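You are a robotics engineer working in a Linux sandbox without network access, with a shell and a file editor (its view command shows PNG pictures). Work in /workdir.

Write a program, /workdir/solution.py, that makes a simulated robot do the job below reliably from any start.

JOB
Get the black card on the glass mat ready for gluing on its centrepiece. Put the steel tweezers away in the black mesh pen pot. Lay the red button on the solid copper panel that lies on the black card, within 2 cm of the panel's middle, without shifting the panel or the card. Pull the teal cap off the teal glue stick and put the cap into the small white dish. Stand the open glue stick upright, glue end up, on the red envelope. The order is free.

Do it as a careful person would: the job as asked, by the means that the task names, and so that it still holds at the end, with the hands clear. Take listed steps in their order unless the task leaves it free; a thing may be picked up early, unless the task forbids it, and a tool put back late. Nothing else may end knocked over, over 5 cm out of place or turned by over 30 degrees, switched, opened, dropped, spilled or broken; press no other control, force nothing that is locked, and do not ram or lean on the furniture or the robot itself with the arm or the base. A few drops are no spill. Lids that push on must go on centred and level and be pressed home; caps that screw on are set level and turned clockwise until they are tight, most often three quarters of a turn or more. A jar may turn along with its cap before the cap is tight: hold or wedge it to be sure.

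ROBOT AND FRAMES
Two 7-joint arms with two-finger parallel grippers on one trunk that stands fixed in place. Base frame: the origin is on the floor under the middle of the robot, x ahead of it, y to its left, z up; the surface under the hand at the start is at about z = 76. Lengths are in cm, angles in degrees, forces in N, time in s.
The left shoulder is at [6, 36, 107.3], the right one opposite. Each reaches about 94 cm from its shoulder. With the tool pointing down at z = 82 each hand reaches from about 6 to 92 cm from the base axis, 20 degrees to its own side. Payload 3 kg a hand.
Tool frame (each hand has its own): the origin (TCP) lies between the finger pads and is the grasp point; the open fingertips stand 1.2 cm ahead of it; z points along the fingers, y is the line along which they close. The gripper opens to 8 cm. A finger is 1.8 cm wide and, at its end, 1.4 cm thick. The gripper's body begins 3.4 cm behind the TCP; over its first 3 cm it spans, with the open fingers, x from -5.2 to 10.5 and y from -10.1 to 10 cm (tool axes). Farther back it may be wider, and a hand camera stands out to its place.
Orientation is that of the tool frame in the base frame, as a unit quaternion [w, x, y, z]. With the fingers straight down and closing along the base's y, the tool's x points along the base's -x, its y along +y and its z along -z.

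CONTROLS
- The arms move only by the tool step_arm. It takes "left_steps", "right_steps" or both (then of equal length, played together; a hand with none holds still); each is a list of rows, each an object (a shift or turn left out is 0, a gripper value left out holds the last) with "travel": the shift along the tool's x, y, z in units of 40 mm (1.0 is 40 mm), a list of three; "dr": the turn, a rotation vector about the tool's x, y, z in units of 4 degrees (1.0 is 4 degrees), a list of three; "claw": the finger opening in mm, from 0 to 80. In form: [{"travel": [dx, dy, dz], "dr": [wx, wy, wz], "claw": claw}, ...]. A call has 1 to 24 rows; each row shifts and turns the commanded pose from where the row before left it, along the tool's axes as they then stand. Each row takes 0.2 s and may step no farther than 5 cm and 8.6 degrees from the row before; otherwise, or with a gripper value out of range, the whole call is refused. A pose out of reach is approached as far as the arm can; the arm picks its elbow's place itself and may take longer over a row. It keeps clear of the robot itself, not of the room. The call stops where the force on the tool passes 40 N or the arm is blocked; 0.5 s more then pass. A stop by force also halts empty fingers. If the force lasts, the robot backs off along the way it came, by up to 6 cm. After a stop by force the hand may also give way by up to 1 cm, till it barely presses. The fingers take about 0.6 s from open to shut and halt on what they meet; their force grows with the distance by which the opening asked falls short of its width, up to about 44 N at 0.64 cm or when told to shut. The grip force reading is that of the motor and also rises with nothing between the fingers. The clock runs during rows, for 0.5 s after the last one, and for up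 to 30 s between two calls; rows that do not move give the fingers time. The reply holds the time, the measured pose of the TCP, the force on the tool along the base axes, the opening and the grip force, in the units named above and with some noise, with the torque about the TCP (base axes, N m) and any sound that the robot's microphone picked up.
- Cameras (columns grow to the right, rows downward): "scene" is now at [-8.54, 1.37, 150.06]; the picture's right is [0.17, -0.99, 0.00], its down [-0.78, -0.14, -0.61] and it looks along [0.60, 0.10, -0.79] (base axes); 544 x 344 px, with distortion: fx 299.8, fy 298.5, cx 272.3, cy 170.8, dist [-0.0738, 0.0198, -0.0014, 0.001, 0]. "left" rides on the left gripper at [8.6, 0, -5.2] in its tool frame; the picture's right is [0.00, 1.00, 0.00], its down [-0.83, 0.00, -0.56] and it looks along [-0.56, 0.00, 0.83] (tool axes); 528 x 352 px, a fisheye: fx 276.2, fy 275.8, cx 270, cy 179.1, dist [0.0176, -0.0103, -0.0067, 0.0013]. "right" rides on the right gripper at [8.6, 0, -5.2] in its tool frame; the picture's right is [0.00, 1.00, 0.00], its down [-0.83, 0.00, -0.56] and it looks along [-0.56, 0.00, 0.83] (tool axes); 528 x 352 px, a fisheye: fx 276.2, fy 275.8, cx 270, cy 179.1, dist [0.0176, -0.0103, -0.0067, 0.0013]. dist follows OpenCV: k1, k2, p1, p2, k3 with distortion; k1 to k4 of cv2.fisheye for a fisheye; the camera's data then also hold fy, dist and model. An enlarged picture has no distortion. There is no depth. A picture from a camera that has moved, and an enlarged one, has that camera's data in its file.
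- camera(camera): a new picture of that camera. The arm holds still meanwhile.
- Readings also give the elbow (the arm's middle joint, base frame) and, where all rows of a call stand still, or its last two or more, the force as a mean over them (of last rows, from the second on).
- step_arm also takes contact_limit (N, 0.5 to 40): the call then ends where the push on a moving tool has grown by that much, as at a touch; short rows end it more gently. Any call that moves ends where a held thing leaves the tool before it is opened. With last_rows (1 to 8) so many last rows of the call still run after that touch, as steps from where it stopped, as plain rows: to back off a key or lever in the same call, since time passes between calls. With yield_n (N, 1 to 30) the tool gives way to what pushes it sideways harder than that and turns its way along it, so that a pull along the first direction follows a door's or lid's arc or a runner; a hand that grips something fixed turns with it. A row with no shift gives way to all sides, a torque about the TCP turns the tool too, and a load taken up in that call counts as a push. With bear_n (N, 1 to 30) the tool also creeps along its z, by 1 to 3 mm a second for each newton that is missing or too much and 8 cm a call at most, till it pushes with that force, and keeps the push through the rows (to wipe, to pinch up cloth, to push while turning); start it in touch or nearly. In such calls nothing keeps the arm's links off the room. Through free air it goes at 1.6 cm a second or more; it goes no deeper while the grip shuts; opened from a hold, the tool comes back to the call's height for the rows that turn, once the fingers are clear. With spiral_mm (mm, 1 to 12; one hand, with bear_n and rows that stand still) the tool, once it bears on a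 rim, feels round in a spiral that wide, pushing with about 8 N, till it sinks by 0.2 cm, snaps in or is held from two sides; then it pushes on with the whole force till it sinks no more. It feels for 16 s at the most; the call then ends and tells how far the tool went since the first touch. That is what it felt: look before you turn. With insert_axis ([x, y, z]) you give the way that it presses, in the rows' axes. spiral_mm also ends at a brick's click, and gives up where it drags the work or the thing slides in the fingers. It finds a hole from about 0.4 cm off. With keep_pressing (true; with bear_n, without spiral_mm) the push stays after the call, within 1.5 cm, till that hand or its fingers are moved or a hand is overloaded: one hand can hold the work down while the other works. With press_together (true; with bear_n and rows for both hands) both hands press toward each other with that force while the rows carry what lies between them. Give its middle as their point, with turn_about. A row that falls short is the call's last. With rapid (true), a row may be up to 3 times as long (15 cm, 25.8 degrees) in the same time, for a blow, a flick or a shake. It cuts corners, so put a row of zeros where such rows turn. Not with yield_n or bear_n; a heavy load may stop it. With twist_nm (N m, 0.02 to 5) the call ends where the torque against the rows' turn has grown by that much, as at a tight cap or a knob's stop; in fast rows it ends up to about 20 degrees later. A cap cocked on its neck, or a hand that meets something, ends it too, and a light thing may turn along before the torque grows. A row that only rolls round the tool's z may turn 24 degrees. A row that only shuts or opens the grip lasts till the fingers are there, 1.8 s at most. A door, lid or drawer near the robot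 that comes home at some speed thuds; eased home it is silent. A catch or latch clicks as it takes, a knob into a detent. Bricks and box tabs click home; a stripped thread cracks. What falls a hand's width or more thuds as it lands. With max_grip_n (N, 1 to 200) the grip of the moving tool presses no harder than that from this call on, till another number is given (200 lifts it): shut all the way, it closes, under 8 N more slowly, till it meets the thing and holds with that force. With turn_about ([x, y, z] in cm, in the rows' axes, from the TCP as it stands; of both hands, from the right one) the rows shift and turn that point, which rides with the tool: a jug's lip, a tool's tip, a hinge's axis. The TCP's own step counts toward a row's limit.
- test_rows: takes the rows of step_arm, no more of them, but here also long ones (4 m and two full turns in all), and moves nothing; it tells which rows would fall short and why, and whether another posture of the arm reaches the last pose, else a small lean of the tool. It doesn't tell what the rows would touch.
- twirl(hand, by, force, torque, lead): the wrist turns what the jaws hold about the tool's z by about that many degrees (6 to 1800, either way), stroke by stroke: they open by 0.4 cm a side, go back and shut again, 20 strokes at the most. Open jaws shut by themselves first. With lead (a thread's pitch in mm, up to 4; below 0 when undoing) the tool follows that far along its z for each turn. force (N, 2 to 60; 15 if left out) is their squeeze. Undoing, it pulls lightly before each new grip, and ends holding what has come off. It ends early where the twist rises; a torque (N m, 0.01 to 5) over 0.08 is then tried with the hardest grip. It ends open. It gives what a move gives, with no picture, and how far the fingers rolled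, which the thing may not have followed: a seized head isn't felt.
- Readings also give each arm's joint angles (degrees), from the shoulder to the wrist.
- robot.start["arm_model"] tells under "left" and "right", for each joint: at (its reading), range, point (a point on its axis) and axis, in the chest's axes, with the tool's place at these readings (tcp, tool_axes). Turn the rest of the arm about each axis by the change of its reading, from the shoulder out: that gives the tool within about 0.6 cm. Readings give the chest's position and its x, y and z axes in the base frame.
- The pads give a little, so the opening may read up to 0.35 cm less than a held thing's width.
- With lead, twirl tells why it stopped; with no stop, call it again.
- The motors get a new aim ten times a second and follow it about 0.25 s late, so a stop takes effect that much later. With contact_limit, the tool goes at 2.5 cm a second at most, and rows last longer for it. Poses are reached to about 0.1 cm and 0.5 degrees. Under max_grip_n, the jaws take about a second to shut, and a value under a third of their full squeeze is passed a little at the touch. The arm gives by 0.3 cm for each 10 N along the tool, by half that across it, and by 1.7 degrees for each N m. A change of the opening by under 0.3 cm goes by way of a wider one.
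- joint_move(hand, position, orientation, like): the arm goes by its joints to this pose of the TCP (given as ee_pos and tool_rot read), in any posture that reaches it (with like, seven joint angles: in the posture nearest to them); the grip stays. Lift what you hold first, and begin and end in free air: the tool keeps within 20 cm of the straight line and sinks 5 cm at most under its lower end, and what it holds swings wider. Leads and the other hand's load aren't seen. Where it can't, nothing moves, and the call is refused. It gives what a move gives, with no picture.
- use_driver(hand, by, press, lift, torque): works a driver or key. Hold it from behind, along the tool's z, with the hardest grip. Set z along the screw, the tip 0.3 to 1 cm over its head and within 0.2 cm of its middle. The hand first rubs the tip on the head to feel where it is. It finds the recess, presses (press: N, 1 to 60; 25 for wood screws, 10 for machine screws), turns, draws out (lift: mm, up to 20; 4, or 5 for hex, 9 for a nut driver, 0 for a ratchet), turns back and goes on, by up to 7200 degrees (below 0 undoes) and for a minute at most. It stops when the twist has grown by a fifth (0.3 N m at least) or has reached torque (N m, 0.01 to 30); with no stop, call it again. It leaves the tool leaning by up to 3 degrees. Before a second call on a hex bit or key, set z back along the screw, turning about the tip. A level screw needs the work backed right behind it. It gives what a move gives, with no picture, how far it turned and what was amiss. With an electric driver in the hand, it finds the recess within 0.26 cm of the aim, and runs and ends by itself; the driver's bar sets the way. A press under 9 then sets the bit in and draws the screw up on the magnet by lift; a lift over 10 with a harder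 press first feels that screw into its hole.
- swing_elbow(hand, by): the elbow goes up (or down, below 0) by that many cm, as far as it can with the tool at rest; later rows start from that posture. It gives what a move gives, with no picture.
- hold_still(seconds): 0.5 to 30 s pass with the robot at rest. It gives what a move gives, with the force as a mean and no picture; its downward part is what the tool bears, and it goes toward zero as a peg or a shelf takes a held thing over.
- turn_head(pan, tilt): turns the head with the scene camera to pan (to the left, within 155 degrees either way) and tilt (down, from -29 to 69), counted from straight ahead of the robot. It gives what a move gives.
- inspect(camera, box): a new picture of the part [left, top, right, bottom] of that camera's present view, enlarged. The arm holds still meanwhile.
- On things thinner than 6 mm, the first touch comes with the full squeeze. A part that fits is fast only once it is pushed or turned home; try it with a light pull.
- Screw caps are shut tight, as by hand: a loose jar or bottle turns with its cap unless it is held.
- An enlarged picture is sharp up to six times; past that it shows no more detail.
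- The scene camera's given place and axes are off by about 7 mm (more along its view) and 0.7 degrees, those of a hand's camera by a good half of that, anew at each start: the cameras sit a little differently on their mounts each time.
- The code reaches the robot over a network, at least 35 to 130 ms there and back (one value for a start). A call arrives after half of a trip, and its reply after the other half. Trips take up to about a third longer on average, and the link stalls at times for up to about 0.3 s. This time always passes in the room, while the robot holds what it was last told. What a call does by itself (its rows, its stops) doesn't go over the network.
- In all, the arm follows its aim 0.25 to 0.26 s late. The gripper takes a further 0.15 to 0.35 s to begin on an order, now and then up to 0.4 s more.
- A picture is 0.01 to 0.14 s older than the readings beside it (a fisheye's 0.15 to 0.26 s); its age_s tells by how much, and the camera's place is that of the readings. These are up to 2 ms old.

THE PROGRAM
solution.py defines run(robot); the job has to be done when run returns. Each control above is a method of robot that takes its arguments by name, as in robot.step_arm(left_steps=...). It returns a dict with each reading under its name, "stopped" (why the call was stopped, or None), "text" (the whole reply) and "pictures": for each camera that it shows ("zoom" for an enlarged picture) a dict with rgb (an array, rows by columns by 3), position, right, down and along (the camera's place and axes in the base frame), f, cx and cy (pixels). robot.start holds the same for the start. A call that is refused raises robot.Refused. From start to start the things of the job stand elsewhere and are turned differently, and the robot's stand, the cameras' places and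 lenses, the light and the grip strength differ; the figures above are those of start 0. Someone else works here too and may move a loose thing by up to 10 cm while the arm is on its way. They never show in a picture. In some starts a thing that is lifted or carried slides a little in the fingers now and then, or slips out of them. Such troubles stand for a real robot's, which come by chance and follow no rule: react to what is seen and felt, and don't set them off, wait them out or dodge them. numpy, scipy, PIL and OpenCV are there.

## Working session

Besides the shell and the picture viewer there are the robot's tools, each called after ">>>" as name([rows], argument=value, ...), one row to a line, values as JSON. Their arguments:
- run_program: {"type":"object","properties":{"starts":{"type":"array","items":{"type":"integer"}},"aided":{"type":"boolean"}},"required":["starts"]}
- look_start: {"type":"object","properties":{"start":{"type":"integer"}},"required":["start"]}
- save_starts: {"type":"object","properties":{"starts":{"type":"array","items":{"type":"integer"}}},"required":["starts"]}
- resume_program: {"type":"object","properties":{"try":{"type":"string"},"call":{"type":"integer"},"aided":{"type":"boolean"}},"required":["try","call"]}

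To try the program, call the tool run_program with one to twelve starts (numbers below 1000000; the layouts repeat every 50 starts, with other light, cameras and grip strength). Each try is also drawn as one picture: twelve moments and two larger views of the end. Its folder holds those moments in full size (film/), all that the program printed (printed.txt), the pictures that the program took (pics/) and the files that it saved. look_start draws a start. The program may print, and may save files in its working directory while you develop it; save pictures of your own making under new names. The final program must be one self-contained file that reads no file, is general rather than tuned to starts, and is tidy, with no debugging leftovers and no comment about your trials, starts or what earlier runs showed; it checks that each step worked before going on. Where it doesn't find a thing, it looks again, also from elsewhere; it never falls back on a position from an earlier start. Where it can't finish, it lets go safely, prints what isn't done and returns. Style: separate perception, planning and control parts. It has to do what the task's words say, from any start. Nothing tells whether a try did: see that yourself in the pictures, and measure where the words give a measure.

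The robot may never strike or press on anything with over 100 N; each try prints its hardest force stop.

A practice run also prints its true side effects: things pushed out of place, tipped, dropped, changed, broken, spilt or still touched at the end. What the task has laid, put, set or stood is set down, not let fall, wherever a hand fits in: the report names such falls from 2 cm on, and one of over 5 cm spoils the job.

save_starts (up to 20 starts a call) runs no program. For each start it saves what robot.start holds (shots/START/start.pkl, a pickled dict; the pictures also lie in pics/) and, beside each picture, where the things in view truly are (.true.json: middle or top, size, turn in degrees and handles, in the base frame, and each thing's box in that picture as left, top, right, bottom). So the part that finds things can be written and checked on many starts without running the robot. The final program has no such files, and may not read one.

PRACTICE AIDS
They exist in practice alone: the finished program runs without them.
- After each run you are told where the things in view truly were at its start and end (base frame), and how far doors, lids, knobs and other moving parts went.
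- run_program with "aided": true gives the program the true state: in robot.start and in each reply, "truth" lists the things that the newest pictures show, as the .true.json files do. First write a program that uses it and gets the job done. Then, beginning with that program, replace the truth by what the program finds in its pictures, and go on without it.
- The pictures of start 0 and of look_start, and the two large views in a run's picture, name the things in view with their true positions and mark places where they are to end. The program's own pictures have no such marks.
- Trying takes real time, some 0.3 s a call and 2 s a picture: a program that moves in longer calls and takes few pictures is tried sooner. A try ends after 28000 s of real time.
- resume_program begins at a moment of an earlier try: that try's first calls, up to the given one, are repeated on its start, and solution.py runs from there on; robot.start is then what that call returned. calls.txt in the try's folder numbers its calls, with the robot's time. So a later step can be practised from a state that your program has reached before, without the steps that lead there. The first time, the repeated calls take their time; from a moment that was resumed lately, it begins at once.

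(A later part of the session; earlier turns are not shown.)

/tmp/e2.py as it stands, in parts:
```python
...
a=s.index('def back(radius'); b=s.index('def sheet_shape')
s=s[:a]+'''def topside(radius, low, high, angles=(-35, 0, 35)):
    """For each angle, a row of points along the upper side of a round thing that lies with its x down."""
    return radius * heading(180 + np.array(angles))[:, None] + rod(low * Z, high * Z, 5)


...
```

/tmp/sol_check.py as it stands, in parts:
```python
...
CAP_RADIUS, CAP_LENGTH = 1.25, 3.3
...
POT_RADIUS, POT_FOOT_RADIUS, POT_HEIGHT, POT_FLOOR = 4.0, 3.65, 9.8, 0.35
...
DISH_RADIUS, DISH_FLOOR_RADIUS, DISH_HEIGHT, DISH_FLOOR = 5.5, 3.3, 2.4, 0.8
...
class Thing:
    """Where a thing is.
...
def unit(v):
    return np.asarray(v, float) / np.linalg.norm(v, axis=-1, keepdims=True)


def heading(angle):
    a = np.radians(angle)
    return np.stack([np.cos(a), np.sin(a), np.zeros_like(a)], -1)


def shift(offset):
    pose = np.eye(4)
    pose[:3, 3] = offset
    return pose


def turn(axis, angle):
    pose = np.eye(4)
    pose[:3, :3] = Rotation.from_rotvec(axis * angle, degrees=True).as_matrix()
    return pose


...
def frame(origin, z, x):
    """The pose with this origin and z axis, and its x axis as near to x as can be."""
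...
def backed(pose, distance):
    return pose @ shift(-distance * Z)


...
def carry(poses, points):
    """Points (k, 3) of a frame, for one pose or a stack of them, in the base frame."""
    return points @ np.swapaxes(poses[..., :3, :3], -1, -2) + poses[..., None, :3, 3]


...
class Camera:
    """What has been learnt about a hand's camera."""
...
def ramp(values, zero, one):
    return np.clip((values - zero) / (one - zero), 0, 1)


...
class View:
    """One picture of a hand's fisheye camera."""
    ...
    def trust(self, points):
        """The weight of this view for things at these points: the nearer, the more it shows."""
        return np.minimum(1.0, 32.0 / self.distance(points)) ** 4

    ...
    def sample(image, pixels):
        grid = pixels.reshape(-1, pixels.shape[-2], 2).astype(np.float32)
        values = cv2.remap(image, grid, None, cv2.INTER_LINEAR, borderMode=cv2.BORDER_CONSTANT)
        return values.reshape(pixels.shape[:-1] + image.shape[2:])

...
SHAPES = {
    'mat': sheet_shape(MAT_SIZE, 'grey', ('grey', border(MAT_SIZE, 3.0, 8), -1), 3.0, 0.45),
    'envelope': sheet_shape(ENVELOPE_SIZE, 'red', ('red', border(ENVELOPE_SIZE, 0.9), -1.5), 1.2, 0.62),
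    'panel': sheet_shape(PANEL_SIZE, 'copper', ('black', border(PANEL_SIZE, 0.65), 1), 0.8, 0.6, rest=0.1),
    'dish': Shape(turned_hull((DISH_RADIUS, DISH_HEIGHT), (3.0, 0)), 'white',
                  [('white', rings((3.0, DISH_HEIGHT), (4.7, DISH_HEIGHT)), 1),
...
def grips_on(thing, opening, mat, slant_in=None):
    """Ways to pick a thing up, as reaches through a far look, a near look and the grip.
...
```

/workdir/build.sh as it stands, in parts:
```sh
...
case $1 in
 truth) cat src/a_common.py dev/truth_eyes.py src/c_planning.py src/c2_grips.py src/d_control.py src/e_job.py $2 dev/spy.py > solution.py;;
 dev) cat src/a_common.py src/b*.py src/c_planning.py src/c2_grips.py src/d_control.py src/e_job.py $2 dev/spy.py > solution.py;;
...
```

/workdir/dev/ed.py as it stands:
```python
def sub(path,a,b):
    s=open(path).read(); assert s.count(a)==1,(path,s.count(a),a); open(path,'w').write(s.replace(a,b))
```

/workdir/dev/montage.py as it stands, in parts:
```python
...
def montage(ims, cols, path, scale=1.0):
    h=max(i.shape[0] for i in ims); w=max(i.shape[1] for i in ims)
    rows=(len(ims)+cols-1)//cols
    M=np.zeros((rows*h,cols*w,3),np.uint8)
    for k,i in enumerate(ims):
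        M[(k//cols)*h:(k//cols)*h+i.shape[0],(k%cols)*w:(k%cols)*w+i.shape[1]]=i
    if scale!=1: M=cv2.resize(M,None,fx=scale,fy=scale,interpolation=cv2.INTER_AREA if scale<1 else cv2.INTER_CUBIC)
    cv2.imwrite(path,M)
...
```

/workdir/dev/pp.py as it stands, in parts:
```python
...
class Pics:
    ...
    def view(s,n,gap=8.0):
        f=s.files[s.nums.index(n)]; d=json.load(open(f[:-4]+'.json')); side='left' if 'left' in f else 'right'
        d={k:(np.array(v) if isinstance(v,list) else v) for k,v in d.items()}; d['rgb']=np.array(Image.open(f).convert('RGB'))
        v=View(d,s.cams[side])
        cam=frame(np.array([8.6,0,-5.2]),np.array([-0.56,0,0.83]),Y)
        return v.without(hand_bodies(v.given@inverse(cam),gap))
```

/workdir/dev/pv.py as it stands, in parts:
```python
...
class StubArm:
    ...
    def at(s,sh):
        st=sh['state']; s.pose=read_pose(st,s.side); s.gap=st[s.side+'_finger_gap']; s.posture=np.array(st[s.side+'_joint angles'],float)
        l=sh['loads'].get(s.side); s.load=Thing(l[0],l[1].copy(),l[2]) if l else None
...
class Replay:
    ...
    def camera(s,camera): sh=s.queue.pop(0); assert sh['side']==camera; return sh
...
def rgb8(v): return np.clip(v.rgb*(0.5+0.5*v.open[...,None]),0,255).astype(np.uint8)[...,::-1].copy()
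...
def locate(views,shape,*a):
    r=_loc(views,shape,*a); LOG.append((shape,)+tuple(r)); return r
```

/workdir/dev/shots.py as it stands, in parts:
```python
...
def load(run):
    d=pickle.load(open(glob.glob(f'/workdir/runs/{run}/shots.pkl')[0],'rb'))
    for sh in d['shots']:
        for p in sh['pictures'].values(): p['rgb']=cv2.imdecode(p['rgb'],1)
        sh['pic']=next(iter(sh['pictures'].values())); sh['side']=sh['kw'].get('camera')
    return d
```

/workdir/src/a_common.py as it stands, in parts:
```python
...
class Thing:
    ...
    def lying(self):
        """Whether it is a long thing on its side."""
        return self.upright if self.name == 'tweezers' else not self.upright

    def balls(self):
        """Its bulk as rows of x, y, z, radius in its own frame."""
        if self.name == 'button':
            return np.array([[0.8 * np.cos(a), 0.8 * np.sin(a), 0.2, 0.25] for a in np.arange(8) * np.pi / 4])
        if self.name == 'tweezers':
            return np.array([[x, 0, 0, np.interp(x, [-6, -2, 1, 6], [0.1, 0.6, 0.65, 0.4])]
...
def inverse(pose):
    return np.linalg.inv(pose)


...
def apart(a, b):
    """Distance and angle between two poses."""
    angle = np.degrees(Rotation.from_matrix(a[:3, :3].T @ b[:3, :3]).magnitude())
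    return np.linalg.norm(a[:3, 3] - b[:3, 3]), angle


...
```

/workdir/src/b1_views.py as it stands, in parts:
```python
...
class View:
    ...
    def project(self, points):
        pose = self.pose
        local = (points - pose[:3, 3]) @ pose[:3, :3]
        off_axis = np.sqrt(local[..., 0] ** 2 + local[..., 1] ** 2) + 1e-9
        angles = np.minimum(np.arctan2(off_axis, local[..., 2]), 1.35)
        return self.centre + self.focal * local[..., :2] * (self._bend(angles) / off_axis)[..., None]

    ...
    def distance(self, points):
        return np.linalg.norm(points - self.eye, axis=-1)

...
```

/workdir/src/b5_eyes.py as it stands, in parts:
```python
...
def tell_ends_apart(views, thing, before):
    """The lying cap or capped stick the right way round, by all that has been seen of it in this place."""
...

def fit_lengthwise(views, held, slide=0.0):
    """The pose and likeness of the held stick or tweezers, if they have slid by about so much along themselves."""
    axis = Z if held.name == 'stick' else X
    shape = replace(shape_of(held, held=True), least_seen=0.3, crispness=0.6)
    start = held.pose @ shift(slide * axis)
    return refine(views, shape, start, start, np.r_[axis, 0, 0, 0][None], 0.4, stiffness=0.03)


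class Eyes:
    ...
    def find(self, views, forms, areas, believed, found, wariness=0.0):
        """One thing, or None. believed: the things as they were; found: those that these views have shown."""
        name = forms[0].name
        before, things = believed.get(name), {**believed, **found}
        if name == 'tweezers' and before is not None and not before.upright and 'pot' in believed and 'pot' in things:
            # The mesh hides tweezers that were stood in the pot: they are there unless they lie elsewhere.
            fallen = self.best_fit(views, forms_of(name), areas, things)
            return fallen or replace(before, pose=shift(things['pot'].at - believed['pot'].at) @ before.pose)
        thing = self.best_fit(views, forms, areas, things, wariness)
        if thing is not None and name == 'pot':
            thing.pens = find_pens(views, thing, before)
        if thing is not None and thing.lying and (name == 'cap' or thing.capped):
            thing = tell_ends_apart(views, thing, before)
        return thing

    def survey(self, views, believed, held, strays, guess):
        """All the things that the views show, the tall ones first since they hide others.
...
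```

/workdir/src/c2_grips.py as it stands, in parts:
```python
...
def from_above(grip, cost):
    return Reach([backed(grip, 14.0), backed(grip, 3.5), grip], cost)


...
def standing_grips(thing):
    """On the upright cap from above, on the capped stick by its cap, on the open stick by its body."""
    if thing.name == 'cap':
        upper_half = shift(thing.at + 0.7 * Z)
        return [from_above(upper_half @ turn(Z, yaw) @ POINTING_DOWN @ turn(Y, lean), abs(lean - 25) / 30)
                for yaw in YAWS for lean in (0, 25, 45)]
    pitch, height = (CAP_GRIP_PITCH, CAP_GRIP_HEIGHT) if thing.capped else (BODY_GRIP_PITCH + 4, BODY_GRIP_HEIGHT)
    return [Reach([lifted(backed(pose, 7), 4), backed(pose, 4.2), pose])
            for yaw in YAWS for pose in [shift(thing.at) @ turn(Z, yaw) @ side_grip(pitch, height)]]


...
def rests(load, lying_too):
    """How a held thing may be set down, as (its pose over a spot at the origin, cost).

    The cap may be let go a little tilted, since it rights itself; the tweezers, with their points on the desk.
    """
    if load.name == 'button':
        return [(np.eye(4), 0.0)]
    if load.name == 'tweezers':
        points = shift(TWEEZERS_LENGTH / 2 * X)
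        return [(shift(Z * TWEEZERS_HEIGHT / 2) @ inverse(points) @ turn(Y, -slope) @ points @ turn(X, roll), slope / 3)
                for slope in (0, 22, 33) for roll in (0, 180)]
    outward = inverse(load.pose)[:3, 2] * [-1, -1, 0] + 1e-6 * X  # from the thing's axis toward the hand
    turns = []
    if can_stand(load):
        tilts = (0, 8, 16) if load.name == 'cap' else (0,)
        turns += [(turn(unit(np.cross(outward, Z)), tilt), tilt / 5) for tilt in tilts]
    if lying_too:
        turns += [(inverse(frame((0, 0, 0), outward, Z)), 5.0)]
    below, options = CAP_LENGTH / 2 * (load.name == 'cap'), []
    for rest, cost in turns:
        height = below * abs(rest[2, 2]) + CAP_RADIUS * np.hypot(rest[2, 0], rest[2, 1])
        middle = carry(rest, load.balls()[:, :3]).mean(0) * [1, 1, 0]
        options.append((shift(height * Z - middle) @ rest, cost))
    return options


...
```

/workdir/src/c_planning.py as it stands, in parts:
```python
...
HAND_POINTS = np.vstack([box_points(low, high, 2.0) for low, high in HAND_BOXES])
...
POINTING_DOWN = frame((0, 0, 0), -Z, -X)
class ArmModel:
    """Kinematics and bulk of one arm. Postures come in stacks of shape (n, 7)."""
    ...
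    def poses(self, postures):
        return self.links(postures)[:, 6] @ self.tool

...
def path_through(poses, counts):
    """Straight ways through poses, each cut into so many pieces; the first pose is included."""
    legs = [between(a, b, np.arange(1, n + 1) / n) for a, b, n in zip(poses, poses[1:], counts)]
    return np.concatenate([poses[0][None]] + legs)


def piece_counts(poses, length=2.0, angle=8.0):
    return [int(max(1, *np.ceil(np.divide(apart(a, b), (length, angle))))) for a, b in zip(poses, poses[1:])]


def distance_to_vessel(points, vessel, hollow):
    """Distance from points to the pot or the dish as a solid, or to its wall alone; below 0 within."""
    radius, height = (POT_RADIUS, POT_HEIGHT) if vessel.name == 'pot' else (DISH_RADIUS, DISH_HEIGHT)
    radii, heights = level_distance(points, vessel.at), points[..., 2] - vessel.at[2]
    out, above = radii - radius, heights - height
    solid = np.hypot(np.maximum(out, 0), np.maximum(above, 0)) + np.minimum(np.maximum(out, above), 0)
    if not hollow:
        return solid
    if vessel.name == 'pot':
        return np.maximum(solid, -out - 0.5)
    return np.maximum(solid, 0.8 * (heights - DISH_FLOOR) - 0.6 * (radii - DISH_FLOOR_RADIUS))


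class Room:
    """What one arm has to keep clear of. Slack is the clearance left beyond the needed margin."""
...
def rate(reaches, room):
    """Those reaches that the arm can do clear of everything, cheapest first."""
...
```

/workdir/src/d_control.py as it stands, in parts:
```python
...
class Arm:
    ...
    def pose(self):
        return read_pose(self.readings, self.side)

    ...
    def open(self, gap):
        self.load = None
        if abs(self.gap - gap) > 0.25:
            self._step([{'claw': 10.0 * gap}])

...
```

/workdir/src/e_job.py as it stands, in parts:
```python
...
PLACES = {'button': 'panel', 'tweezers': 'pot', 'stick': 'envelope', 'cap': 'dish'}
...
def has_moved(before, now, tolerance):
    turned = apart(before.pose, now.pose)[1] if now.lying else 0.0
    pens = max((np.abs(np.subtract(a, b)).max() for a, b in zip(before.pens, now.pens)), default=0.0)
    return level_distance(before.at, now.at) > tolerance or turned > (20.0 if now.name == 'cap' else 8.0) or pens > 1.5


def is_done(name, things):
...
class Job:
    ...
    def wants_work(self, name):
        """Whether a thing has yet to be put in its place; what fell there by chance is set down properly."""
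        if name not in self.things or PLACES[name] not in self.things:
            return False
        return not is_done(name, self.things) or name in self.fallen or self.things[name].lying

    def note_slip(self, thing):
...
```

View /tmp/m.png

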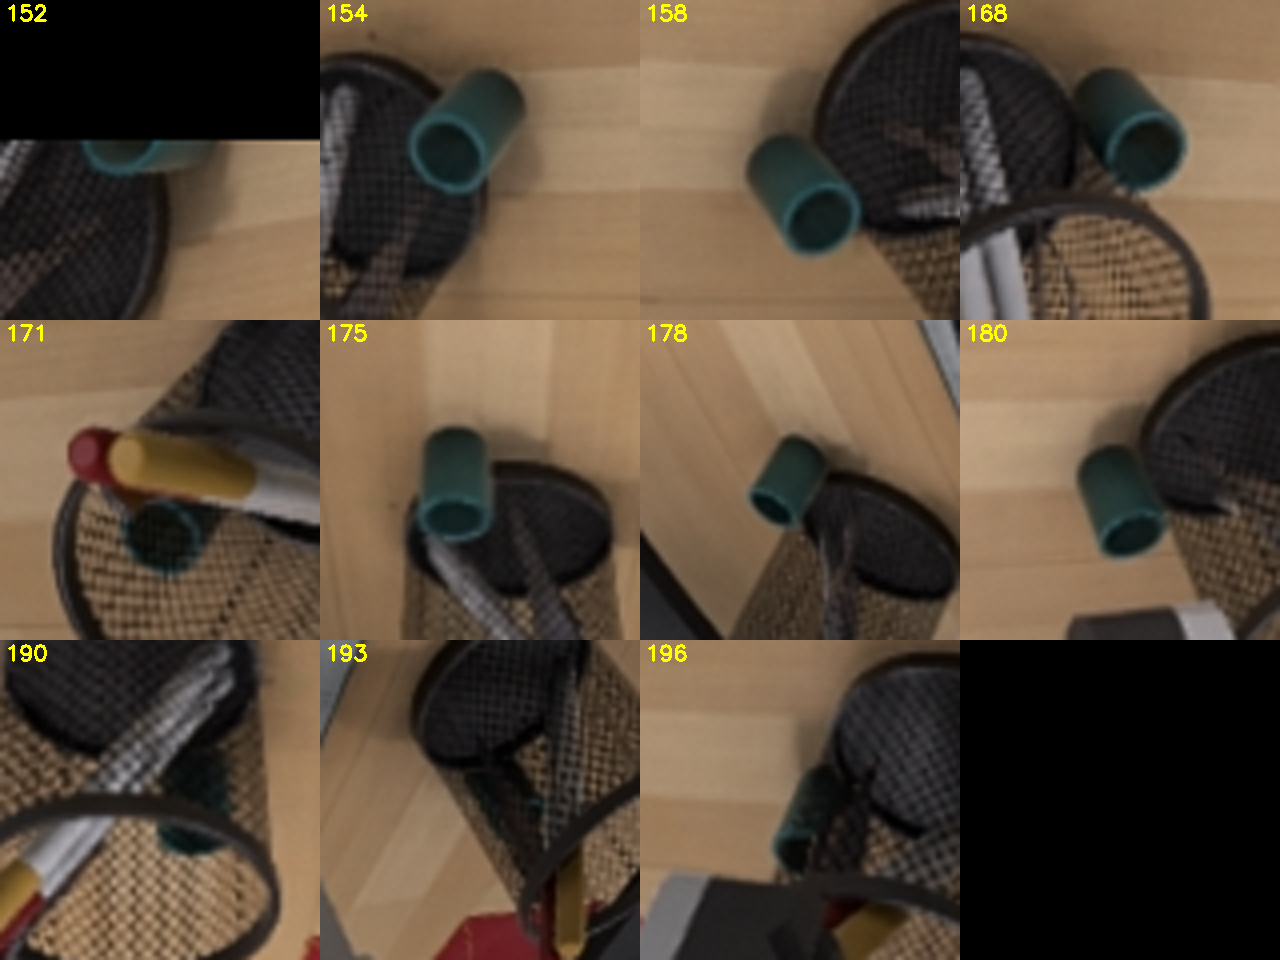

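```bash
cd /workdir && sed -n 1,125p src/b1_views.py; sed -n 50,118p src/b3_shapes.py; cat > /tmp/g786.py <<'E'
from pp import *
f=pickle.load(open('/tmp/f786.pkl','rb'))
s=pickle.load(open('shots/0/start.pkl','rb'))
M={k:ArmModel(s['arm_model'][k],np.array(s['chest position'])) for k in ('left','right')}
cap=f['cap']; others=[t for k,t in f.items() if k!='cap']
for op in (4.6,3.7,5.5):
    room=Room(others,M['left'],op,into='dish')
    best=[]
    for r in grips_on(cap,op,f['mat']):
        p=path_through(r.poses,piece_counts(r.poses,2.5))
        body,tips=carry(p,HAND_POINTS),carry(p,room.tips[:,:3])
        b=room.distance(body).min()-.7; t=room.distance(tips,True).min()-.3
        best.append((round(min(b,t),2),round(b,2),round(t,2),r.poses[-1][:3,2].round(2).tolist()))
    print(op,sorted(best)[-3:])
    for k in M: print(k,len(rate(grips_on(cap,op,f['mat']),Room(others,M[k],op,into='dish'))))
E
dev/py /tmp/g786.py
```

```text
# ======================================================================================
# Perception
# ======================================================================================

# ---- Pictures -------------------------------------------------------------------------

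WOOD = np.array([0.42, 0.345, 0.235])   # the desk's colour, to which every picture is balanced
MOSTLY_WOOD = (32.0, 46.0, -40.0, 50.0)  # the strip between the desk's edge and the mat


@dataclass(eq=False)
class Camera:
    """What has been learnt about a hand's camera."""
    mount: np.ndarray = field(default_factory=lambda: np.eye(4))  # its true pose in the frame of the given one
    gains: np.ndarray = field(default_factory=lambda: np.ones(3))  # that take its colour cast out


def ramp(values, zero, one):
    return np.clip((values - zero) / (one - zero), 0, 1)


def hue_and_saturation(rgb):
    red, green, blue = np.moveaxis(rgb, -1, 0)
    top = np.maximum(red, np.maximum(green, blue))
    hue = np.degrees(np.arctan2(3 ** 0.5 * (green - blue), 2 * red - green - blue))
    return hue, (top - np.minimum(red, np.minimum(green, blue))) / (top + 0.02)


def local_median(rgb, width):
    return cv2.medianBlur(np.clip(rgb * 160, 1, 255).astype(np.uint8), int(width) | 1) / np.float32(160)


def steel_map(smooth, around):
    """Dull grey that is darker and more purple than the mat around it, or that crosses something coloured."""
    red, green, blue = np.moveaxis(np.log(smooth / around), -1, 0)
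    on_mat = ramp(green, 0.0, -0.18) * (0.2 + 0.8 * ramp(np.minimum(red, blue) - green, 0.0, 0.04))
    saturation, light = hue_and_saturation(smooth)[1], smooth.mean(2)
    tint = np.log(smooth[..., 0] * smooth[..., 2] / smooth[..., 1] ** 2)
    anywhere = ramp(tint, -0.06, -0.01) * ramp(light, 1.05, 0.85)
    steel = np.maximum(on_mat, anywhere) * ramp(saturation, 0.3, 0.2) * ramp(light, 0.33, 0.45)
    return cv2.morphologyEx(steel, cv2.MORPH_OPEN, np.ones((3, 3)))


def colour_maps(rgb, scale):
    """How much each pixel is of each colour, from 0 to 1.

    The desk has a brightness of about 1 in the picture, and about scale pixels to a cm.
    """
    hue, saturation = hue_and_saturation(rgb)
    light, around = rgb.mean(2), local_median(rgb, 8.0 * scale)

    def tinted(middle, spread, weak, strong):
        return ramp(np.abs((hue - middle + 180) % 360 - 180), spread + 3, spread - 3) * ramp(saturation, weak, strong)

    grey = ramp(saturation, 0.36, 0.24)
    maps = {'red': tinted(-4, 14, 0.24, 0.38),
            'copper': tinted(19, 10, 0.50, 0.66),
            'yellow': tinted(40, 12, 0.56, 0.68),
            'teal': tinted(175, 28, 0.18, 0.34),
            'grey': grey * ramp(light, 0.25, 0.45),
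            'white': grey * ramp(light, 0.75, 1.15),
            'black': ramp(light, 0.62, 0.3) * ramp(saturation * light, 0.2, 0.12),
            'steel': steel_map(cv2.blur(local_median(rgb, 0.4 * scale), (3, 3)), around)}
    dimmer = ramp(rgb[..., 0] / around[..., 0], 0.88, 0.72) * ramp(saturation * light, 0.36, 0.26)
    maps['dark line'] = cv2.dilate(dimmer, np.ones((3, 3)))
    bluish = cv2.blur((rgb[..., 2] - rgb[..., 1]) / (rgb[..., 0] + 0.02), (3, 3))
    maps['scarlet'] = maps['red'] * ramp(bluish, 0.008, -0.012)  # the button's red, but not the envelope's
    pink = tinted(6, 12, 0.1, 0.18) * ramp(saturation, 0.5, 0.4) * ramp(light, 0.9, 1.05)
    maps['scarlet or glare'] = np.maximum(np.maximum(maps['scarlet'], pink), 0.6 * ramp(light, 1.3, 1.5))
    maps['teal or label'] = np.maximum(maps['teal'], 0.7 * maps['grey'])
    return {name: values.astype(np.float32) for name, values in maps.items()}


class View:
    """One picture of a hand's fisheye camera."""

    IMAGE_CIRCLE = 1.03  # in focal lengths

    def __init__(self, picture, camera):
        self.camera = camera
        self.rgb = cv2.GaussianBlur(picture['rgb'].astype(np.float32), (0, 0), 0.6)
        self.given = frame(picture['position'], picture['along'], np.asarray(picture['right']))
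        self.focal = np.array([picture['f'], picture['fy']])
        self.centre = np.array([picture['cx'], picture['cy']])
        self.dist = np.asarray(picture['dist'])
        rows, columns = np.indices(self.rgb.shape[:2])
        radii = np.hypot(columns - self.centre[0], rows - self.centre[1])
        self.open = (radii < self.IMAGE_CIRCLE * self.focal[0]).astype(np.float32)  # 1 where nothing is in the way

    @property
    def pose(self):
        return self.given @ self.camera.mount

    @property
    def eye(self):
        return self.pose[:3, 3]

    @cached_property
    def balanced(self):
        rgb = self.rgb * self.camera.gains.astype(np.float32)
        return rgb / np.float32(np.percentile(rgb[self.open > 0].mean(1), 70))

    @cached_property
    def colours(self):
        return colour_maps(self.balanced, self.focal[0] / np.clip(self.eye[2] - DESK, 11, 30))

    def _bend(self, angles):
        return angles * np.polyval(np.r_[self.dist[::-1], 1], angles ** 2)

    def project(self, points):
        pose = self.pose
        local = (points - pose[:3, 3]) @ pose[:3, :3]
        off_axis = np.sqrt(local[..., 0] ** 2 + local[..., 1] ** 2) + 1e-9
        angles = np.minimum(np.arctan2(off_axis, local[..., 2]), 1.35)
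        return self.centre + self.focal * local[..., :2] * (self._bend(angles) / off_axis)[..., None]

    def bearings(self, pixels):
        """Directions of pixels in the camera's own frame."""
        flat = (pixels - self.centre) / self.focal
        bent = np.linalg.norm(flat, axis=-1, keepdims=True) + 1e-9
        table = np.linspace(0, 1.35, 400)
        angles = np.interp(bent, self._bend(table), table)
        return np.concatenate([flat / bent * np.sin(angles), np.cos(angles)], -1)

    def distance(self, points):
    around = mirrored(*((x, 1.8 - 0.025 * x ** 2, 0) for x in np.linspace(-5.5, 5.5, 6)))
    patches += [('dark line', around[side::2], -1.3) for side in (0, 1)]
    return replace(tweezers, hull=carry(shift(axis) @ turn(X, 90), tweezers.hull), colour='dark line',
                   patches=patches, spacing=0.35, enough=0.66, yaws=range(0, 180, 6))


def stick_shape(capped):
    label = ('teal or label', rod(0.6 * Z, 5.6 * Z, 6), 1)
    if capped:
        hull = turned_hull((STICK_RADIUS, 0), (CAP_RADIUS, CAPPED_LENGTH))
        patches = [('teal', rings((0.7, 7.0), (0.7, 9.3), count=6), 1), label, ('teal', rings((2.3, 8.5)), -1)]
    else:
        hull = turned_hull((STICK_RADIUS, 0), (STICK_RADIUS, STICK_SHOULDER), (GLUE_RADIUS, STICK_LENGTH))
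        patches = [('teal', rings((1.05, 6.1)), 1), ('white', rings((0.5, 8.4), count=6), 1), label,
                   ('teal', rings((2.3, 5.0)), -1)]
    return Shape(hull, 'teal', patches, 0.45, 0.48, least_seen=0.85)


def topside(radius, low, high, angles=(-35, 0, 35)):
    """For each angle, a row of points along the upper side of a round thing that lies with its x down."""
    return radius * heading(180 + np.array(angles))[:, None] + rod(low * Z, high * Z, 5)


def lying(shape, patches=None):
    """A round shape on its side."""
    patches = [(colour, points.reshape(-1, 3), weight) for colour, points, weight in patches or shape.patches]
    key = patches[0][1][:, 2].mean()
    low, high = shape.hull[:, 2].min(), shape.hull[:, 2].max()
    beyond = [('teal', rod((0, -0.6, z), (0, 0.6, z), 3), -1) for z in (low - 1.5, high + 1.5)]
    return replace(shape, patches=patches + beyond, enough=max(shape.enough, 0.55), yaws=range(0, 360, 12),
                   rest=shift((-key, 0, CAP_RADIUS)) @ turn(Y, 90))


def sheet_shape(size, colour, surround, spacing, enough, rest=0.0):
    """A flat rectangle; surround is the patch just outside of it."""
    inside = np.vstack([border(size, -size[1] / 12, size[1] / 4), border(size, -size[1] / 3.5, size[1] / 4)])
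    patches = [(colour, inside, 1), surround]
    return Shape(border(size, 0, 100), colour, patches, spacing, enough, range(0, 180, 10), shift(rest * Z))


SHAPES = {
    'mat': sheet_shape(MAT_SIZE, 'grey', ('grey', border(MAT_SIZE, 3.0, 8), -1), 3.0, 0.45),
    'envelope': sheet_shape(ENVELOPE_SIZE, 'red', ('red', border(ENVELOPE_SIZE, 0.9), -1.5), 1.2, 0.62),
    'panel': sheet_shape(PANEL_SIZE, 'copper', ('black', border(PANEL_SIZE, 0.65), 1), 0.8, 0.6, rest=0.1),
    'dish': Shape(turned_hull((DISH_RADIUS, DISH_HEIGHT), (3.0, 0)), 'white',
                  [('white', rings((3.0, DISH_HEIGHT), (4.7, DISH_HEIGHT)), 1),
                   ('white', rings((6.4, DISH_HEIGHT), count=24), -0.7)], 0.8, 0.58),
    'pot': Shape(turned_hull((POT_RADIUS, POT_HEIGHT), (POT_RADIUS, POT_HEIGHT - 0.4), (POT_FOOT_RADIUS, 0)), 'black',
                 [('black', rings((1.8, POT_FLOOR), (3.1, POT_FLOOR)), 1),
                  ('black', rings((3.85, POT_HEIGHT - 0.15), count=24), 1),
                  ('black', rings((5.0, 0), count=24), -1)], 0.4, 0.5),
    'button': Shape(turned_hull((0.9, 0.08), (BUTTON_RADIUS, 0.2), (BUTTON_RADIUS, 0.3), (0.9, 0.43)), 'scarlet',
                    [('scarlet or glare', rings((0.35, BUTTON_HEIGHT), (0.8, BUTTON_HEIGHT), count=8), 1),
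                     ('scarlet', rings((1.7, 0.1), count=24), -3)], 0.4, 0.62, least_seen=0.8),
    'tweezers': tweezers_shape(),
    'capped stick': stick_shape(True),
    'open stick': stick_shape(False),
    'cap': Shape(turned_hull((CAP_RADIUS, -CAP_LENGTH / 2), (CAP_RADIUS, CAP_LENGTH / 2)), 'teal',
                 [('teal', rings((0.7, -1.1), (0.7, 1.1), count=6), 1), ('teal', rings((2.4, 0.5)), -1)], 0.5, 0.58,
                 rest=shift(CAP_LENGTH / 2 * Z), least_seen=0.8),
}
SHAPES['tweezers on edge'] = edgewise(SHAPES['tweezers'])
SHAPES['lying cap'] = lying(SHAPES['cap'])
SHAPES['lying capped stick'] = lying(SHAPES['capped stick'])
SHAPES['lying open stick'] = lying(SHAPES['open stick'], [('teal', topside(STICK_RADIUS, 0.35, 1.15), 1),
                                                          ('teal or label', topside(STICK_RADIUS, 2.0, 6.0), 1),
                                                          ('grey', topside(GLUE_RADIUS, 7.0, 8.3), 1),
                                                          ('teal', mirrored(*rod((0, 2.3, 1), (0, 2.3, 8), 5)), -1)])

4.6 [(np.float64(-0.38), np.float64(0.83), np.float64(-0.38), [0.18, -0.68, -0.71]), (np.float64(-0.27), np.float64(-0.26), np.float64(-0.27), [0.21, -0.37, -0.91]), (np.float64(-0.23), np.float64(-0.22), np.float64(-0.23), [0.11, -0.41, -0.91])]
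left 0
right 0
3.7 [(np.float64(-0.55), np.float64(0.83), np.float64(-0.55), [0.18, -0.68, -0.71]), (np.float64(-0.43), np.float64(-0.26), np.float64(-0.43), [0.21, -0.37, -0.91]), (np.float64(-0.39), np.float64(-0.22), np.float64(-0.39), [0.11, -0.41, -0.91])]
left 0
right 0
5.5 [(np.float64(-0.22), np.float64(-0.22), np.float64(-0.02), [0.11, -0.41, -0.91]), (np.float64(-0.22), np.float64(0.83), np.float64(-0.22), [0.35, -0.61, -0.71]), (np.float64(-0.16), np.float64(0.83), np.float64(-0.16), [0.18, -0.68, -0.71])]
left 0
right 0
```

```bash
cd /workdir && cat > /tmp/e.py <<'E'
import sys; sys.path.insert(0,'dev')
from ed import sub
sub('src/c_planning.py','''    out, above = radii - radius, heights - height
''','''    taper = (POT_RADIUS - POT_FOOT_RADIUS) * ramp(heights, height - 2.0, 0.0) if vessel.name == 'pot' else 0.0
    out, above = radii - radius + taper, heights - height
''')
sub('src/c_planning.py','''        return np.maximum(solid, -out - 0.5)
''','''        return np.maximum(solid, radius - radii - 0.5)
''')
sub('src/c2_grips.py','''        return [from_above(upper_half @ turn(Z, yaw) @ POINTING_DOWN @ turn(Y, lean), abs(lean - 25) / 30)
                for yaw in YAWS for lean in (0, 25, 45)]
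''','''        return [from_above(backed(upper_half @ turn(Z, yaw) @ POINTING_DOWN @ turn(Y, lean), short), cost)
                for yaw in YAWS for lean, short, cost in ((25, 0, 0.0), (0, 0, 0.8), (45, 0, 0.7), (45, 0.5, 2.5))]
''')
E
python3 /tmp/e.py; dev/py /tmp/g786.py; cat dev/only_tw.py; sed -n 420,450p src/e_job.py; cat build.sh
```

```text
4.6 [(np.float64(-0.12), np.float64(0.83), np.float64(-0.12), [0.18, -0.68, -0.71]), (np.float64(0.14), np.float64(1.18), np.float64(0.14), [0.35, -0.61, -0.71]), (np.float64(0.19), np.float64(1.18), np.float64(0.19), [0.18, -0.68, -0.71])]
left 2
right 2
3.7 [(np.float64(-0.22), np.float64(-0.22), np.float64(-0.12), [0.11, -0.41, -0.91]), (np.float64(-0.01), np.float64(1.18), np.float64(-0.01), [0.35, -0.61, -0.71]), (np.float64(0.03), np.float64(1.18), np.float64(0.03), [0.18, -0.68, -0.71])]
left 1
right 1
5.5 [(np.float64(0.09), np.float64(0.83), np.float64(0.09), [0.18, -0.68, -0.71]), (np.float64(0.33), np.float64(1.18), np.float64(0.33), [0.35, -0.61, -0.71]), (np.float64(0.38), np.float64(1.18), np.float64(0.38), [0.18, -0.68, -0.71])]
left 4
right 4

# ---- dev: only the tweezers
class _End(Exception): pass
_ww,_sd,_w=Job.wants_work,Job.set_down,Job.work
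Job.wants_work=lambda s,name: name=='tweezers' and _ww(s,name)
def _set(s,arm,pose):
    n=arm.load.name; _sd(s,arm,pose)
    if is_done('tweezers',s.things): raise _End
def _work(s):
    try: _w(s)
    except _End: pass
Job.set_down,Job.work,Job.finish=_set,_work,lambda s:None
                    self.setbacks = picks[todo[0]]
                    picks[todo[0]] += 1
                    checked = False
                    self.pick(todo[0])
                elif not checked:
                    stale = True
                else:
                    break
                self.setbacks = 0
            except Setback as setback:
                print(f'setback: {setback}')
                self.setbacks += 1
                stale = stale or isinstance(setback, LostSight)
                if isinstance(setback, Slip):
                    self.note_slip(setback.thing)


def run(robot):
    job = Job(robot)
    job.work()
    job.finish()
#!/bin/bash
# build.sh truth|dev|final
cd /workdir
case $1 in
 truth) cat src/a_common.py dev/truth_eyes.py src/c_planning.py src/c2_grips.py src/d_control.py src/e_job.py $2 dev/spy.py > solution.py;;
 dev) cat src/a_common.py src/b*.py src/c_planning.py src/c2_grips.py src/d_control.py src/e_job.py $2 dev/spy.py > solution.py;;
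 final) cat src/a_common.py src/b*.py src/c_planning.py src/c2_grips.py src/d_control.py src/e_job.py > solution.py;;
esac
python3 -m py_compile solution.py && wc -l solution.py
```

```bash
cd /workdir && cat > dev/cap786.py <<'E'

# ---- dev: resume with the tweezers in the pot
_i=Job.__init__
def _init(s,robot):
    _i(s,robot)
    s.things['pot']=Thing('pot',shift((42.46,1.49,76.)),pens=[(np.array([39.5,1.5,76.6]),np.array([47.1,2.3,88.5])),(np.array([39.8,.3,76.6]),np.array([47.2,1.,88.6]))])
    s.things['tweezers']=Thing('tweezers',frame((44.1,3.2,82.1),X,Z))
    s.fallen['cap']=Thing('cap',shift((40,10,90.)))
Job.__init__=_init
E
./build.sh dev dev/cap786.py
```

```text
2224 solution.py
```

>>> resume_program(try="066_start786", call=117)

```text
start 786: the program ran to its end; ended at 482 s after 107 calls; force stops 0; side effects: glue stick/cap tipped; picture: runs/067_start786/film.png
truly, at the start (base frame, cm): steel craft tweezers middle [76.6, -7.2, 76.8], turned -122.0 degrees; pen pot middle [42.4, 1.3, 80.9], turned 10.0 degrees; button middle [25.2, 5.9, 76.2], turned -132.0 degrees; copper spacer panel middle [58.7, 14.5, 76.6], turned -93.0 degrees; glue stick middle [45.0, -13.0, 80.3], turned -90.0 degrees; small dish middle [58.9, -7.7, 77.7], turned -179.0 degrees; red envelope middle [30.6, 26.0, 76.0], turned -96.0 degrees; glue stick cap middle [45.0, -13.0, 84.1], turned -90.0 degrees; yellow gel pen cap middle [46.0, 1.4, 86.8], turned 10.0 degrees; red gel pen cap middle [45.8, 2.4, 86.7], turned 10.0 degrees; yellow gel pen middle [43.2, 0.9, 82.3], turned 10.0 degrees; red gel pen middle [43.0, 2.0, 82.3], turned 10.0 degrees; clear glue cap middle [72.7, 26.1, 78.1], turned -90.0 degrees; black card panel middle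 [58.7, 14.7, 76.5], turned -94.0 degrees; glass craft mat middle [69.1, 14.7, 76.2], turned -90.0 degrees; white background panel middle [61.5, -25.0, 76.0], turned -92.0 degrees
truly, at the end (base frame, cm): steel craft tweezers middle [44.1, 3.2, 82.1], turned 155.0 degrees; pen pot middle [42.4, 1.5, 80.9], turned 9.0 degrees; button middle [58.7, 14.5, 76.8], turned 167.0 degrees; copper spacer panel middle [58.7, 14.5, 76.6], turned -93.0 degrees; glue stick middle [30.9, 26.4, 80.4], turned 150.0 degrees; small dish middle [58.9, -7.7, 77.7], turned -179.0 degrees; red envelope middle [30.6, 26.0, 76.0], turned -96.0 degrees; craft glue bottle middle [42.7, -57.0, 77.5], turned -90.0 degrees; white insert paper middle [59.0, -60.5, 76.0]; cream card base middle [57.5, -40.5, 76.0], turned -88.0 degrees; sliding press bed middle [69.4, 65.0, 81.3], slid to 0.0 (shut 0.0, open 17.0); ruler middle [51.5, 87.0, 76.1], turned -89.0 degrees; press crank middle [77.0, 61.8, 85.1], turned to 0.0 degrees (shut 0.0, open 360.0)
truly, parts that move: sliding press bed slides from 0 (shut) to 170 (open) mm: 0 at the start, 0 to 0 on the way, 0 at the end; press crank turns from 0 (shut) to 360 (open) degrees: 0 at the start, 0 to 0 on the way, 0 at the end; tweezer leg turns from 0 (shut) to 4 (open) degrees: -0 at the start, -0 to 0.1 on the way, -0 at the end
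[70] holding the cap
[79] set the cap down
[107] done: the button on the middle of the copper panel
[107] done: the tweezers in the pen pot
[107] done: the open glue stick upright on the envelope
[107] done: the cap in the dish
[107] cpu 69.7
```

```bash
cd /workdir && sed -n 125,175p src/b1_views.py; sed -n 20,60p dev/pv.py; cat > /tmp/c.py <<'E'
from pp import *
import sys
out=[]
def collect(run,ns,at,label,P):
    for n in ns:
        v=P.view(n)
        px=v.project(np.array([at]))[0]
        if not(20<px[0]<508 and 20<px[1]<332): continue
        area=(at[0]-3,at[0]+3,at[1]-3,at[1]+3)
        p,l=locate([v],SHAPES['cap'],area,lambda q: at[2]-CAP_LENGTH/2,None)
        if p is None or l<0.5: continue
        v.__dict__.pop('colours',None); v.__dict__.pop('balanced',None)
        v.rgb=v.rgb.astype(np.float16); v.open=v.open.astype(np.uint8)
        out.append((run,n,label,v,p,l))
for run in sorted(os.path.basename(d) for d in glob.glob('runs/066_*')+glob.glob('runs/056_*')+glob.glob('runs/055_*')):
    P=Pics(run)
    if '786' in run:
        collect(run,[154,158,168,175,178,180],(40.56,6.19,77.65),-1,P); continue
    vs=[P.view(n) for n in P.nums[:7]]
    d,_=locate(vs,SHAPES['dish'],P.eyes.area(),P.eyes.level)
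    collect(run,P.nums[-10:],tuple(d[:3,3]+[0,0,DISH_FLOOR+CAP_LENGTH/2]),1,P)
P=Pics('067_start786')
collect('067_start786',P.nums[-10:],(58.9,-7.7,78.95),-1,P)
collect('067_start786',P.nums[-16:-11],(40.56,6.19,77.65),-1,P)
pickle.dump([(r,n,lab,v.__dict__|{'camera':(v.camera.mount,v.camera.gains)},p,l) for r,n,lab,v,p,l in out],open('/tmp/caps.pkl','wb'))
print(len(out))
E
time dev/py /tmp/c.py
```

```text
    def distance(self, points):
        return np.linalg.norm(points - self.eye, axis=-1)

    def trust(self, points):
        """The weight of this view for things at these points: the nearer, the more it shows."""
        return np.minimum(1.0, 32.0 / self.distance(points)) ** 4

    @staticmethod
    def sample(image, pixels):
        grid = pixels.reshape(-1, pixels.shape[-2], 2).astype(np.float32)
        values = cv2.remap(image, grid, None, cv2.INTER_LINEAR, borderMode=cv2.BORDER_CONSTANT)
        return values.reshape(pixels.shape[:-1] + image.shape[2:])

    def sighting(self, colour, places):
        """For groups of points (n, k, 3): how much each has the colour, whether it is seen, and each group's trust."""
        pixels = self.project(places)
        return self.sample(self.colours[colour], pixels), self.sample(self.open, pixels), self.trust(places[:, 0])

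    def without(self, bodies):
        """This view with what lies behind some convex bodies left out; each is given by points on it."""
        mask = np.zeros(self.open.shape, np.uint8)
        for points in bodies:
            ahead = points[unit(points - self.eye) @ self.pose[:3, 2] > 0.25]
            if len(ahead) > 2:
                cv2.fillConvexPoly(mask, cv2.convexHull(self.project(ahead).round().astype(np.int32)), 1)
        view = copy.copy(self)
        view.open = self.open * (cv2.dilate(mask, np.ones((7, 7))) == 0)
        return view
        s.first=[i for i,_ in itertools.takewhile(lambda p: p[1]['stack'][-3]=='survey',enumerate(s.shots))]
        s.last=[i for i,_ in itertools.takewhile(lambda p: p[1]['stack'][-3]=='survey',reversed(list(enumerate(s.shots))))][::-1]
        p=f'runs/{run}/cal.pkl'
        if cache and os.path.exists(p):
            c,s.eyes.mat=pickle.load(open(p,'rb'))
            for k,(m,g) in c.items(): s.eyes.cameras[s.arms[k]].mount=m; s.eyes.cameras[s.arms[k]].gains=g
        else:
            s.eyes.calibrate([s.view(i) for i in s.first]); pickle.dump(({a.side:(c.mount,c.gains) for a,c in s.eyes.cameras.items()},s.eyes.mat),open(p,'wb'))
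    def camera(s,camera): sh=s.queue.pop(0); assert sh['side']==camera; return sh
    def goto(s,*idx):
        s.queue=[s.shots[i] for i in idx]
        for a in s.arms.values(): a.at(s.queue[0])
        return s.arms[s.queue[0]['side']]
    def view(s,i): return s.eyes.take(s.goto(i))
    def truth(s,idx):
        T={}
        for i in idx: T.update(s.shots[i]['truth'])
        return T
def rgb8(v): return np.clip(v.rgb*(0.5+0.5*v.open[...,None]),0,255).astype(np.uint8)[...,::-1].copy()
def draw(im,v,shape,pose,col=(0,255,0)):
    for p in v.project(carry(pose,outline(shape,pose,v)[0])):
        if np.abs(p).max()<2000: cv2.circle(im,(int(p[0]*8),int(p[1]*8)),6,col,-1,cv2.LINE_AA,3)
    return im

LOG=[]; _loc=locate
def locate(views,shape,*a):
    r=_loc(views,shape,*a); LOG.append((shape,)+tuple(r)); return r
209
real	2m21.144s
user	2m16.375s
sys	0m5.635s
```

```bash
cd /workdir && cat > /tmp/c2.py <<'E'
from pp import *
D=pickle.load(open('/tmp/caps.pkl','rb'))
rows=[];ims=[]
for r,n,lab,d,p,l in D:
    v=View.__new__(View); v.__dict__.update(d); v.camera=Camera(*d['camera']); v.rgb=v.rgb.astype(np.float32); v.open=v.open.astype(np.float32)
    top=p[:3,3]+Z*CAP_LENGTH/2
    facing=unit(v.eye-top)[2]
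    pts=top+heading(np.arange(0,360,30))[:,None]*np.array([0.2,0.4,0.6,0.9,1.0,1.1,1.2,1.3])[:,None]
    px=v.project(pts); c=v.sample(v.balanced,px)
    t=c[...,1:].mean(-1)-c[...,0]
    mid=np.median(t[:,:3]); rim=np.median(t[:,3:].max(1))
    rows.append((lab,mid/rim,facing,v.distance(top),v.sample(v.open,px).min(),l,mid))
    if lab<0 or mid/rim<0.8:
        print(r,n,np.round(rows[-1],2))
        x,y=v.project(top[None])[0].astype(int); im=cv2.copyMakeBorder(rgb8(v),40,40,40,40,0); c=cv2.resize(im[y:y+80,x:x+80],(160,160)); cv2.putText(c,f'{lab} {mid/rim:.2f}',(3,15),0,0.5,(0,255,255),1); ims.append(c)
R=np.array(rows); a=R[R[:,0]>0]
print(len(a),np.percentile(a[:,1],[0,1,5,25,50,75,100]).round(2),np.percentile(a[:,2],[0,25,50,100]).round(2))
montage(ims[:32],8,'/tmp/m.png',1)
E
dev/py /tmp/c2.py
```

```text
066_start786 154 [-1.    0.49  0.76 32.65  1.    0.7   0.09]
066_start786 158 [-1.    0.45  0.76 32.94  1.    0.66  0.08]
066_start786 168 [-1.    0.46  0.8  31.42  1.    0.58  0.05]
066_start786 175 [-1.    0.81  0.59 38.75  1.    0.62  0.11]
066_start786 178 [-1.    1.14  0.46 49.62  1.    0.56  0.09]
066_start786 180 [-1.   11.46  0.59 38.9   0.    0.6   0.06]
067_start786 228 [-1.    0.58  0.98 12.47  1.    0.67  0.1 ]
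067_start786 233 [-1.    0.32  1.   19.41  1.    0.88  0.08]
067_start786 244 [-1.    1.02  0.58 40.72  1.    0.67  0.15]
067_start786 246 [-1.   -6.9   0.47 50.54  1.    0.61  0.06]
067_start786 257 [-1.    0.67  0.86 27.57  1.    0.68  0.12]
067_start786 259 [-1.    0.66  0.61 39.05  1.    0.64  0.08]
067_start786 218 [-1.    0.14  0.92 20.42  1.    0.67  0.03]
067_start786 220 [-1.    0.07  1.   11.31  1.    0.81  0.02]
195 [0.92 0.94 1.   1.03 1.11 1.37 4.77] [0.41 0.57 0.82 1.  ]
```

View /tmp/m.png

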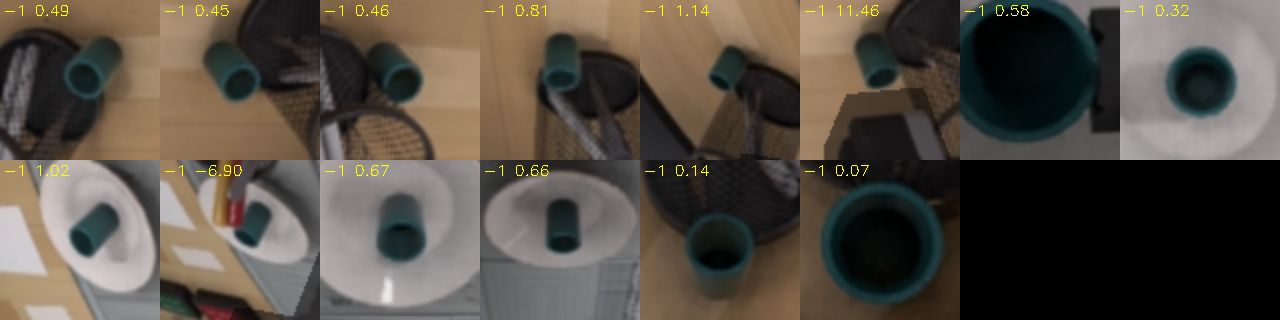

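```bash
cd /workdir && cat > /tmp/e.py <<'E'
import sys; sys.path.insert(0,'dev')
from ed import sub
sub('src/a_common.py','''        return self.upright if self.name == 'tweezers' else not self.upright

''','''        return self.upright if self.name == 'tweezers' else not self.upright

    @property
    def mouth_up(self):
        return self.name == 'cap' and self.pose[2, 2] < -0.8

''')
sub('src/b5_eyes.py','''def fit_lengthwise(views, held, slide=0.0):
''','''def tell_way_up(views, cap, before):
    """The standing cap the right way up: seen from above, its mouth is darker in the middle than on the rim."""
    top = cap.at + Z * CAP_LENGTH / 2
    spokes = top + heading(np.arange(0, 360, 30))[:, None] * np.c_[[0.2, 0.4, 0.6, 0.9, 1.0, 1.1, 1.2, 1.3]]
    hollow = 0.01 * (before is not None and before.mouth_up)
    for view in views:
        pixels = view.project(spokes)
        if unit(view.eye - top)[2] > 0.7 and view.sample(view.open, pixels).min() > 0.5:
            teal = view.sample(view.balanced, pixels) @ [-1, 0.5, 0.5]
            hollow += view.trust(top) * np.sign(0.75 * np.median(teal[:, 3:].max(1)) - np.median(teal[:, :3]))
    return replace(cap, pose=cap.pose @ turn(X, 180)) if hollow > 0 else cap


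def fit_lengthwise(views, held, slide=0.0):
''')
sub('src/b5_eyes.py','''            thing = tell_ends_apart(views, thing, before)
''','''            thing = tell_ends_apart(views, thing, before)
        elif thing is not None and name == 'cap':
            thing = tell_way_up(views, thing, before)
''')
sub('src/c2_grips.py','''        return [from_above(backed(upper_half @ turn(Z, yaw) @ POINTING_DOWN @ turn(Y, lean), short), cost)
                for yaw in YAWS for lean, short, cost in ((25, 0, 0.0), (0, 0, 0.8), (45, 0, 0.7), (45, 0.5, 2.5))]
''','''        kinds = [(45, 0, 0.7), (45, 0.5, 2.5)]
        if not thing.mouth_up:  # else it has to be laid down before it can be stood up
            kinds += [(25, 0, 0.0), (0, 0, 0.8)]
        return [from_above(backed(upper_half @ turn(Z, yaw) @ POINTING_DOWN @ turn(Y, lean), short), cost)
                for yaw in YAWS for lean, short, cost in kinds]
''')
sub('src/c2_grips.py','''        turns += [(inverse(frame((0, 0, 0), outward, Z)), 5.0)]
''','''        slopes = (0, 22) if load.name == 'cap' else (0,)
        turns += [(turn(Y, slope) @ inverse(frame((0, 0, 0), outward, Z)), 5.0 + slope / 5) for slope in slopes]
''')
sub('src/e_job.py','''    turned = apart(before.pose, now.pose)[1] if now.lying else 0.0
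''','''    turned = apart(before.pose, now.pose)[1] if now.lying else 180.0 * (before.mouth_up != now.mouth_up)
''')
sub('src/e_job.py','''        if name not in self.things or PLACES[name] not in self.things:
            return False
        return not is_done(name, self.things) or name in self.fallen or self.things[name].lying
''','''        thing = self.things.get(name)
        if thing is None or PLACES[name] not in self.things:
            return False
        return not is_done(name, self.things) or name in self.fallen or thing.lying or thing.mouth_up
''')
E
python3 /tmp/e.py; ./build.sh dev dev/cap786.py
```

```text
2248 solution.py
```

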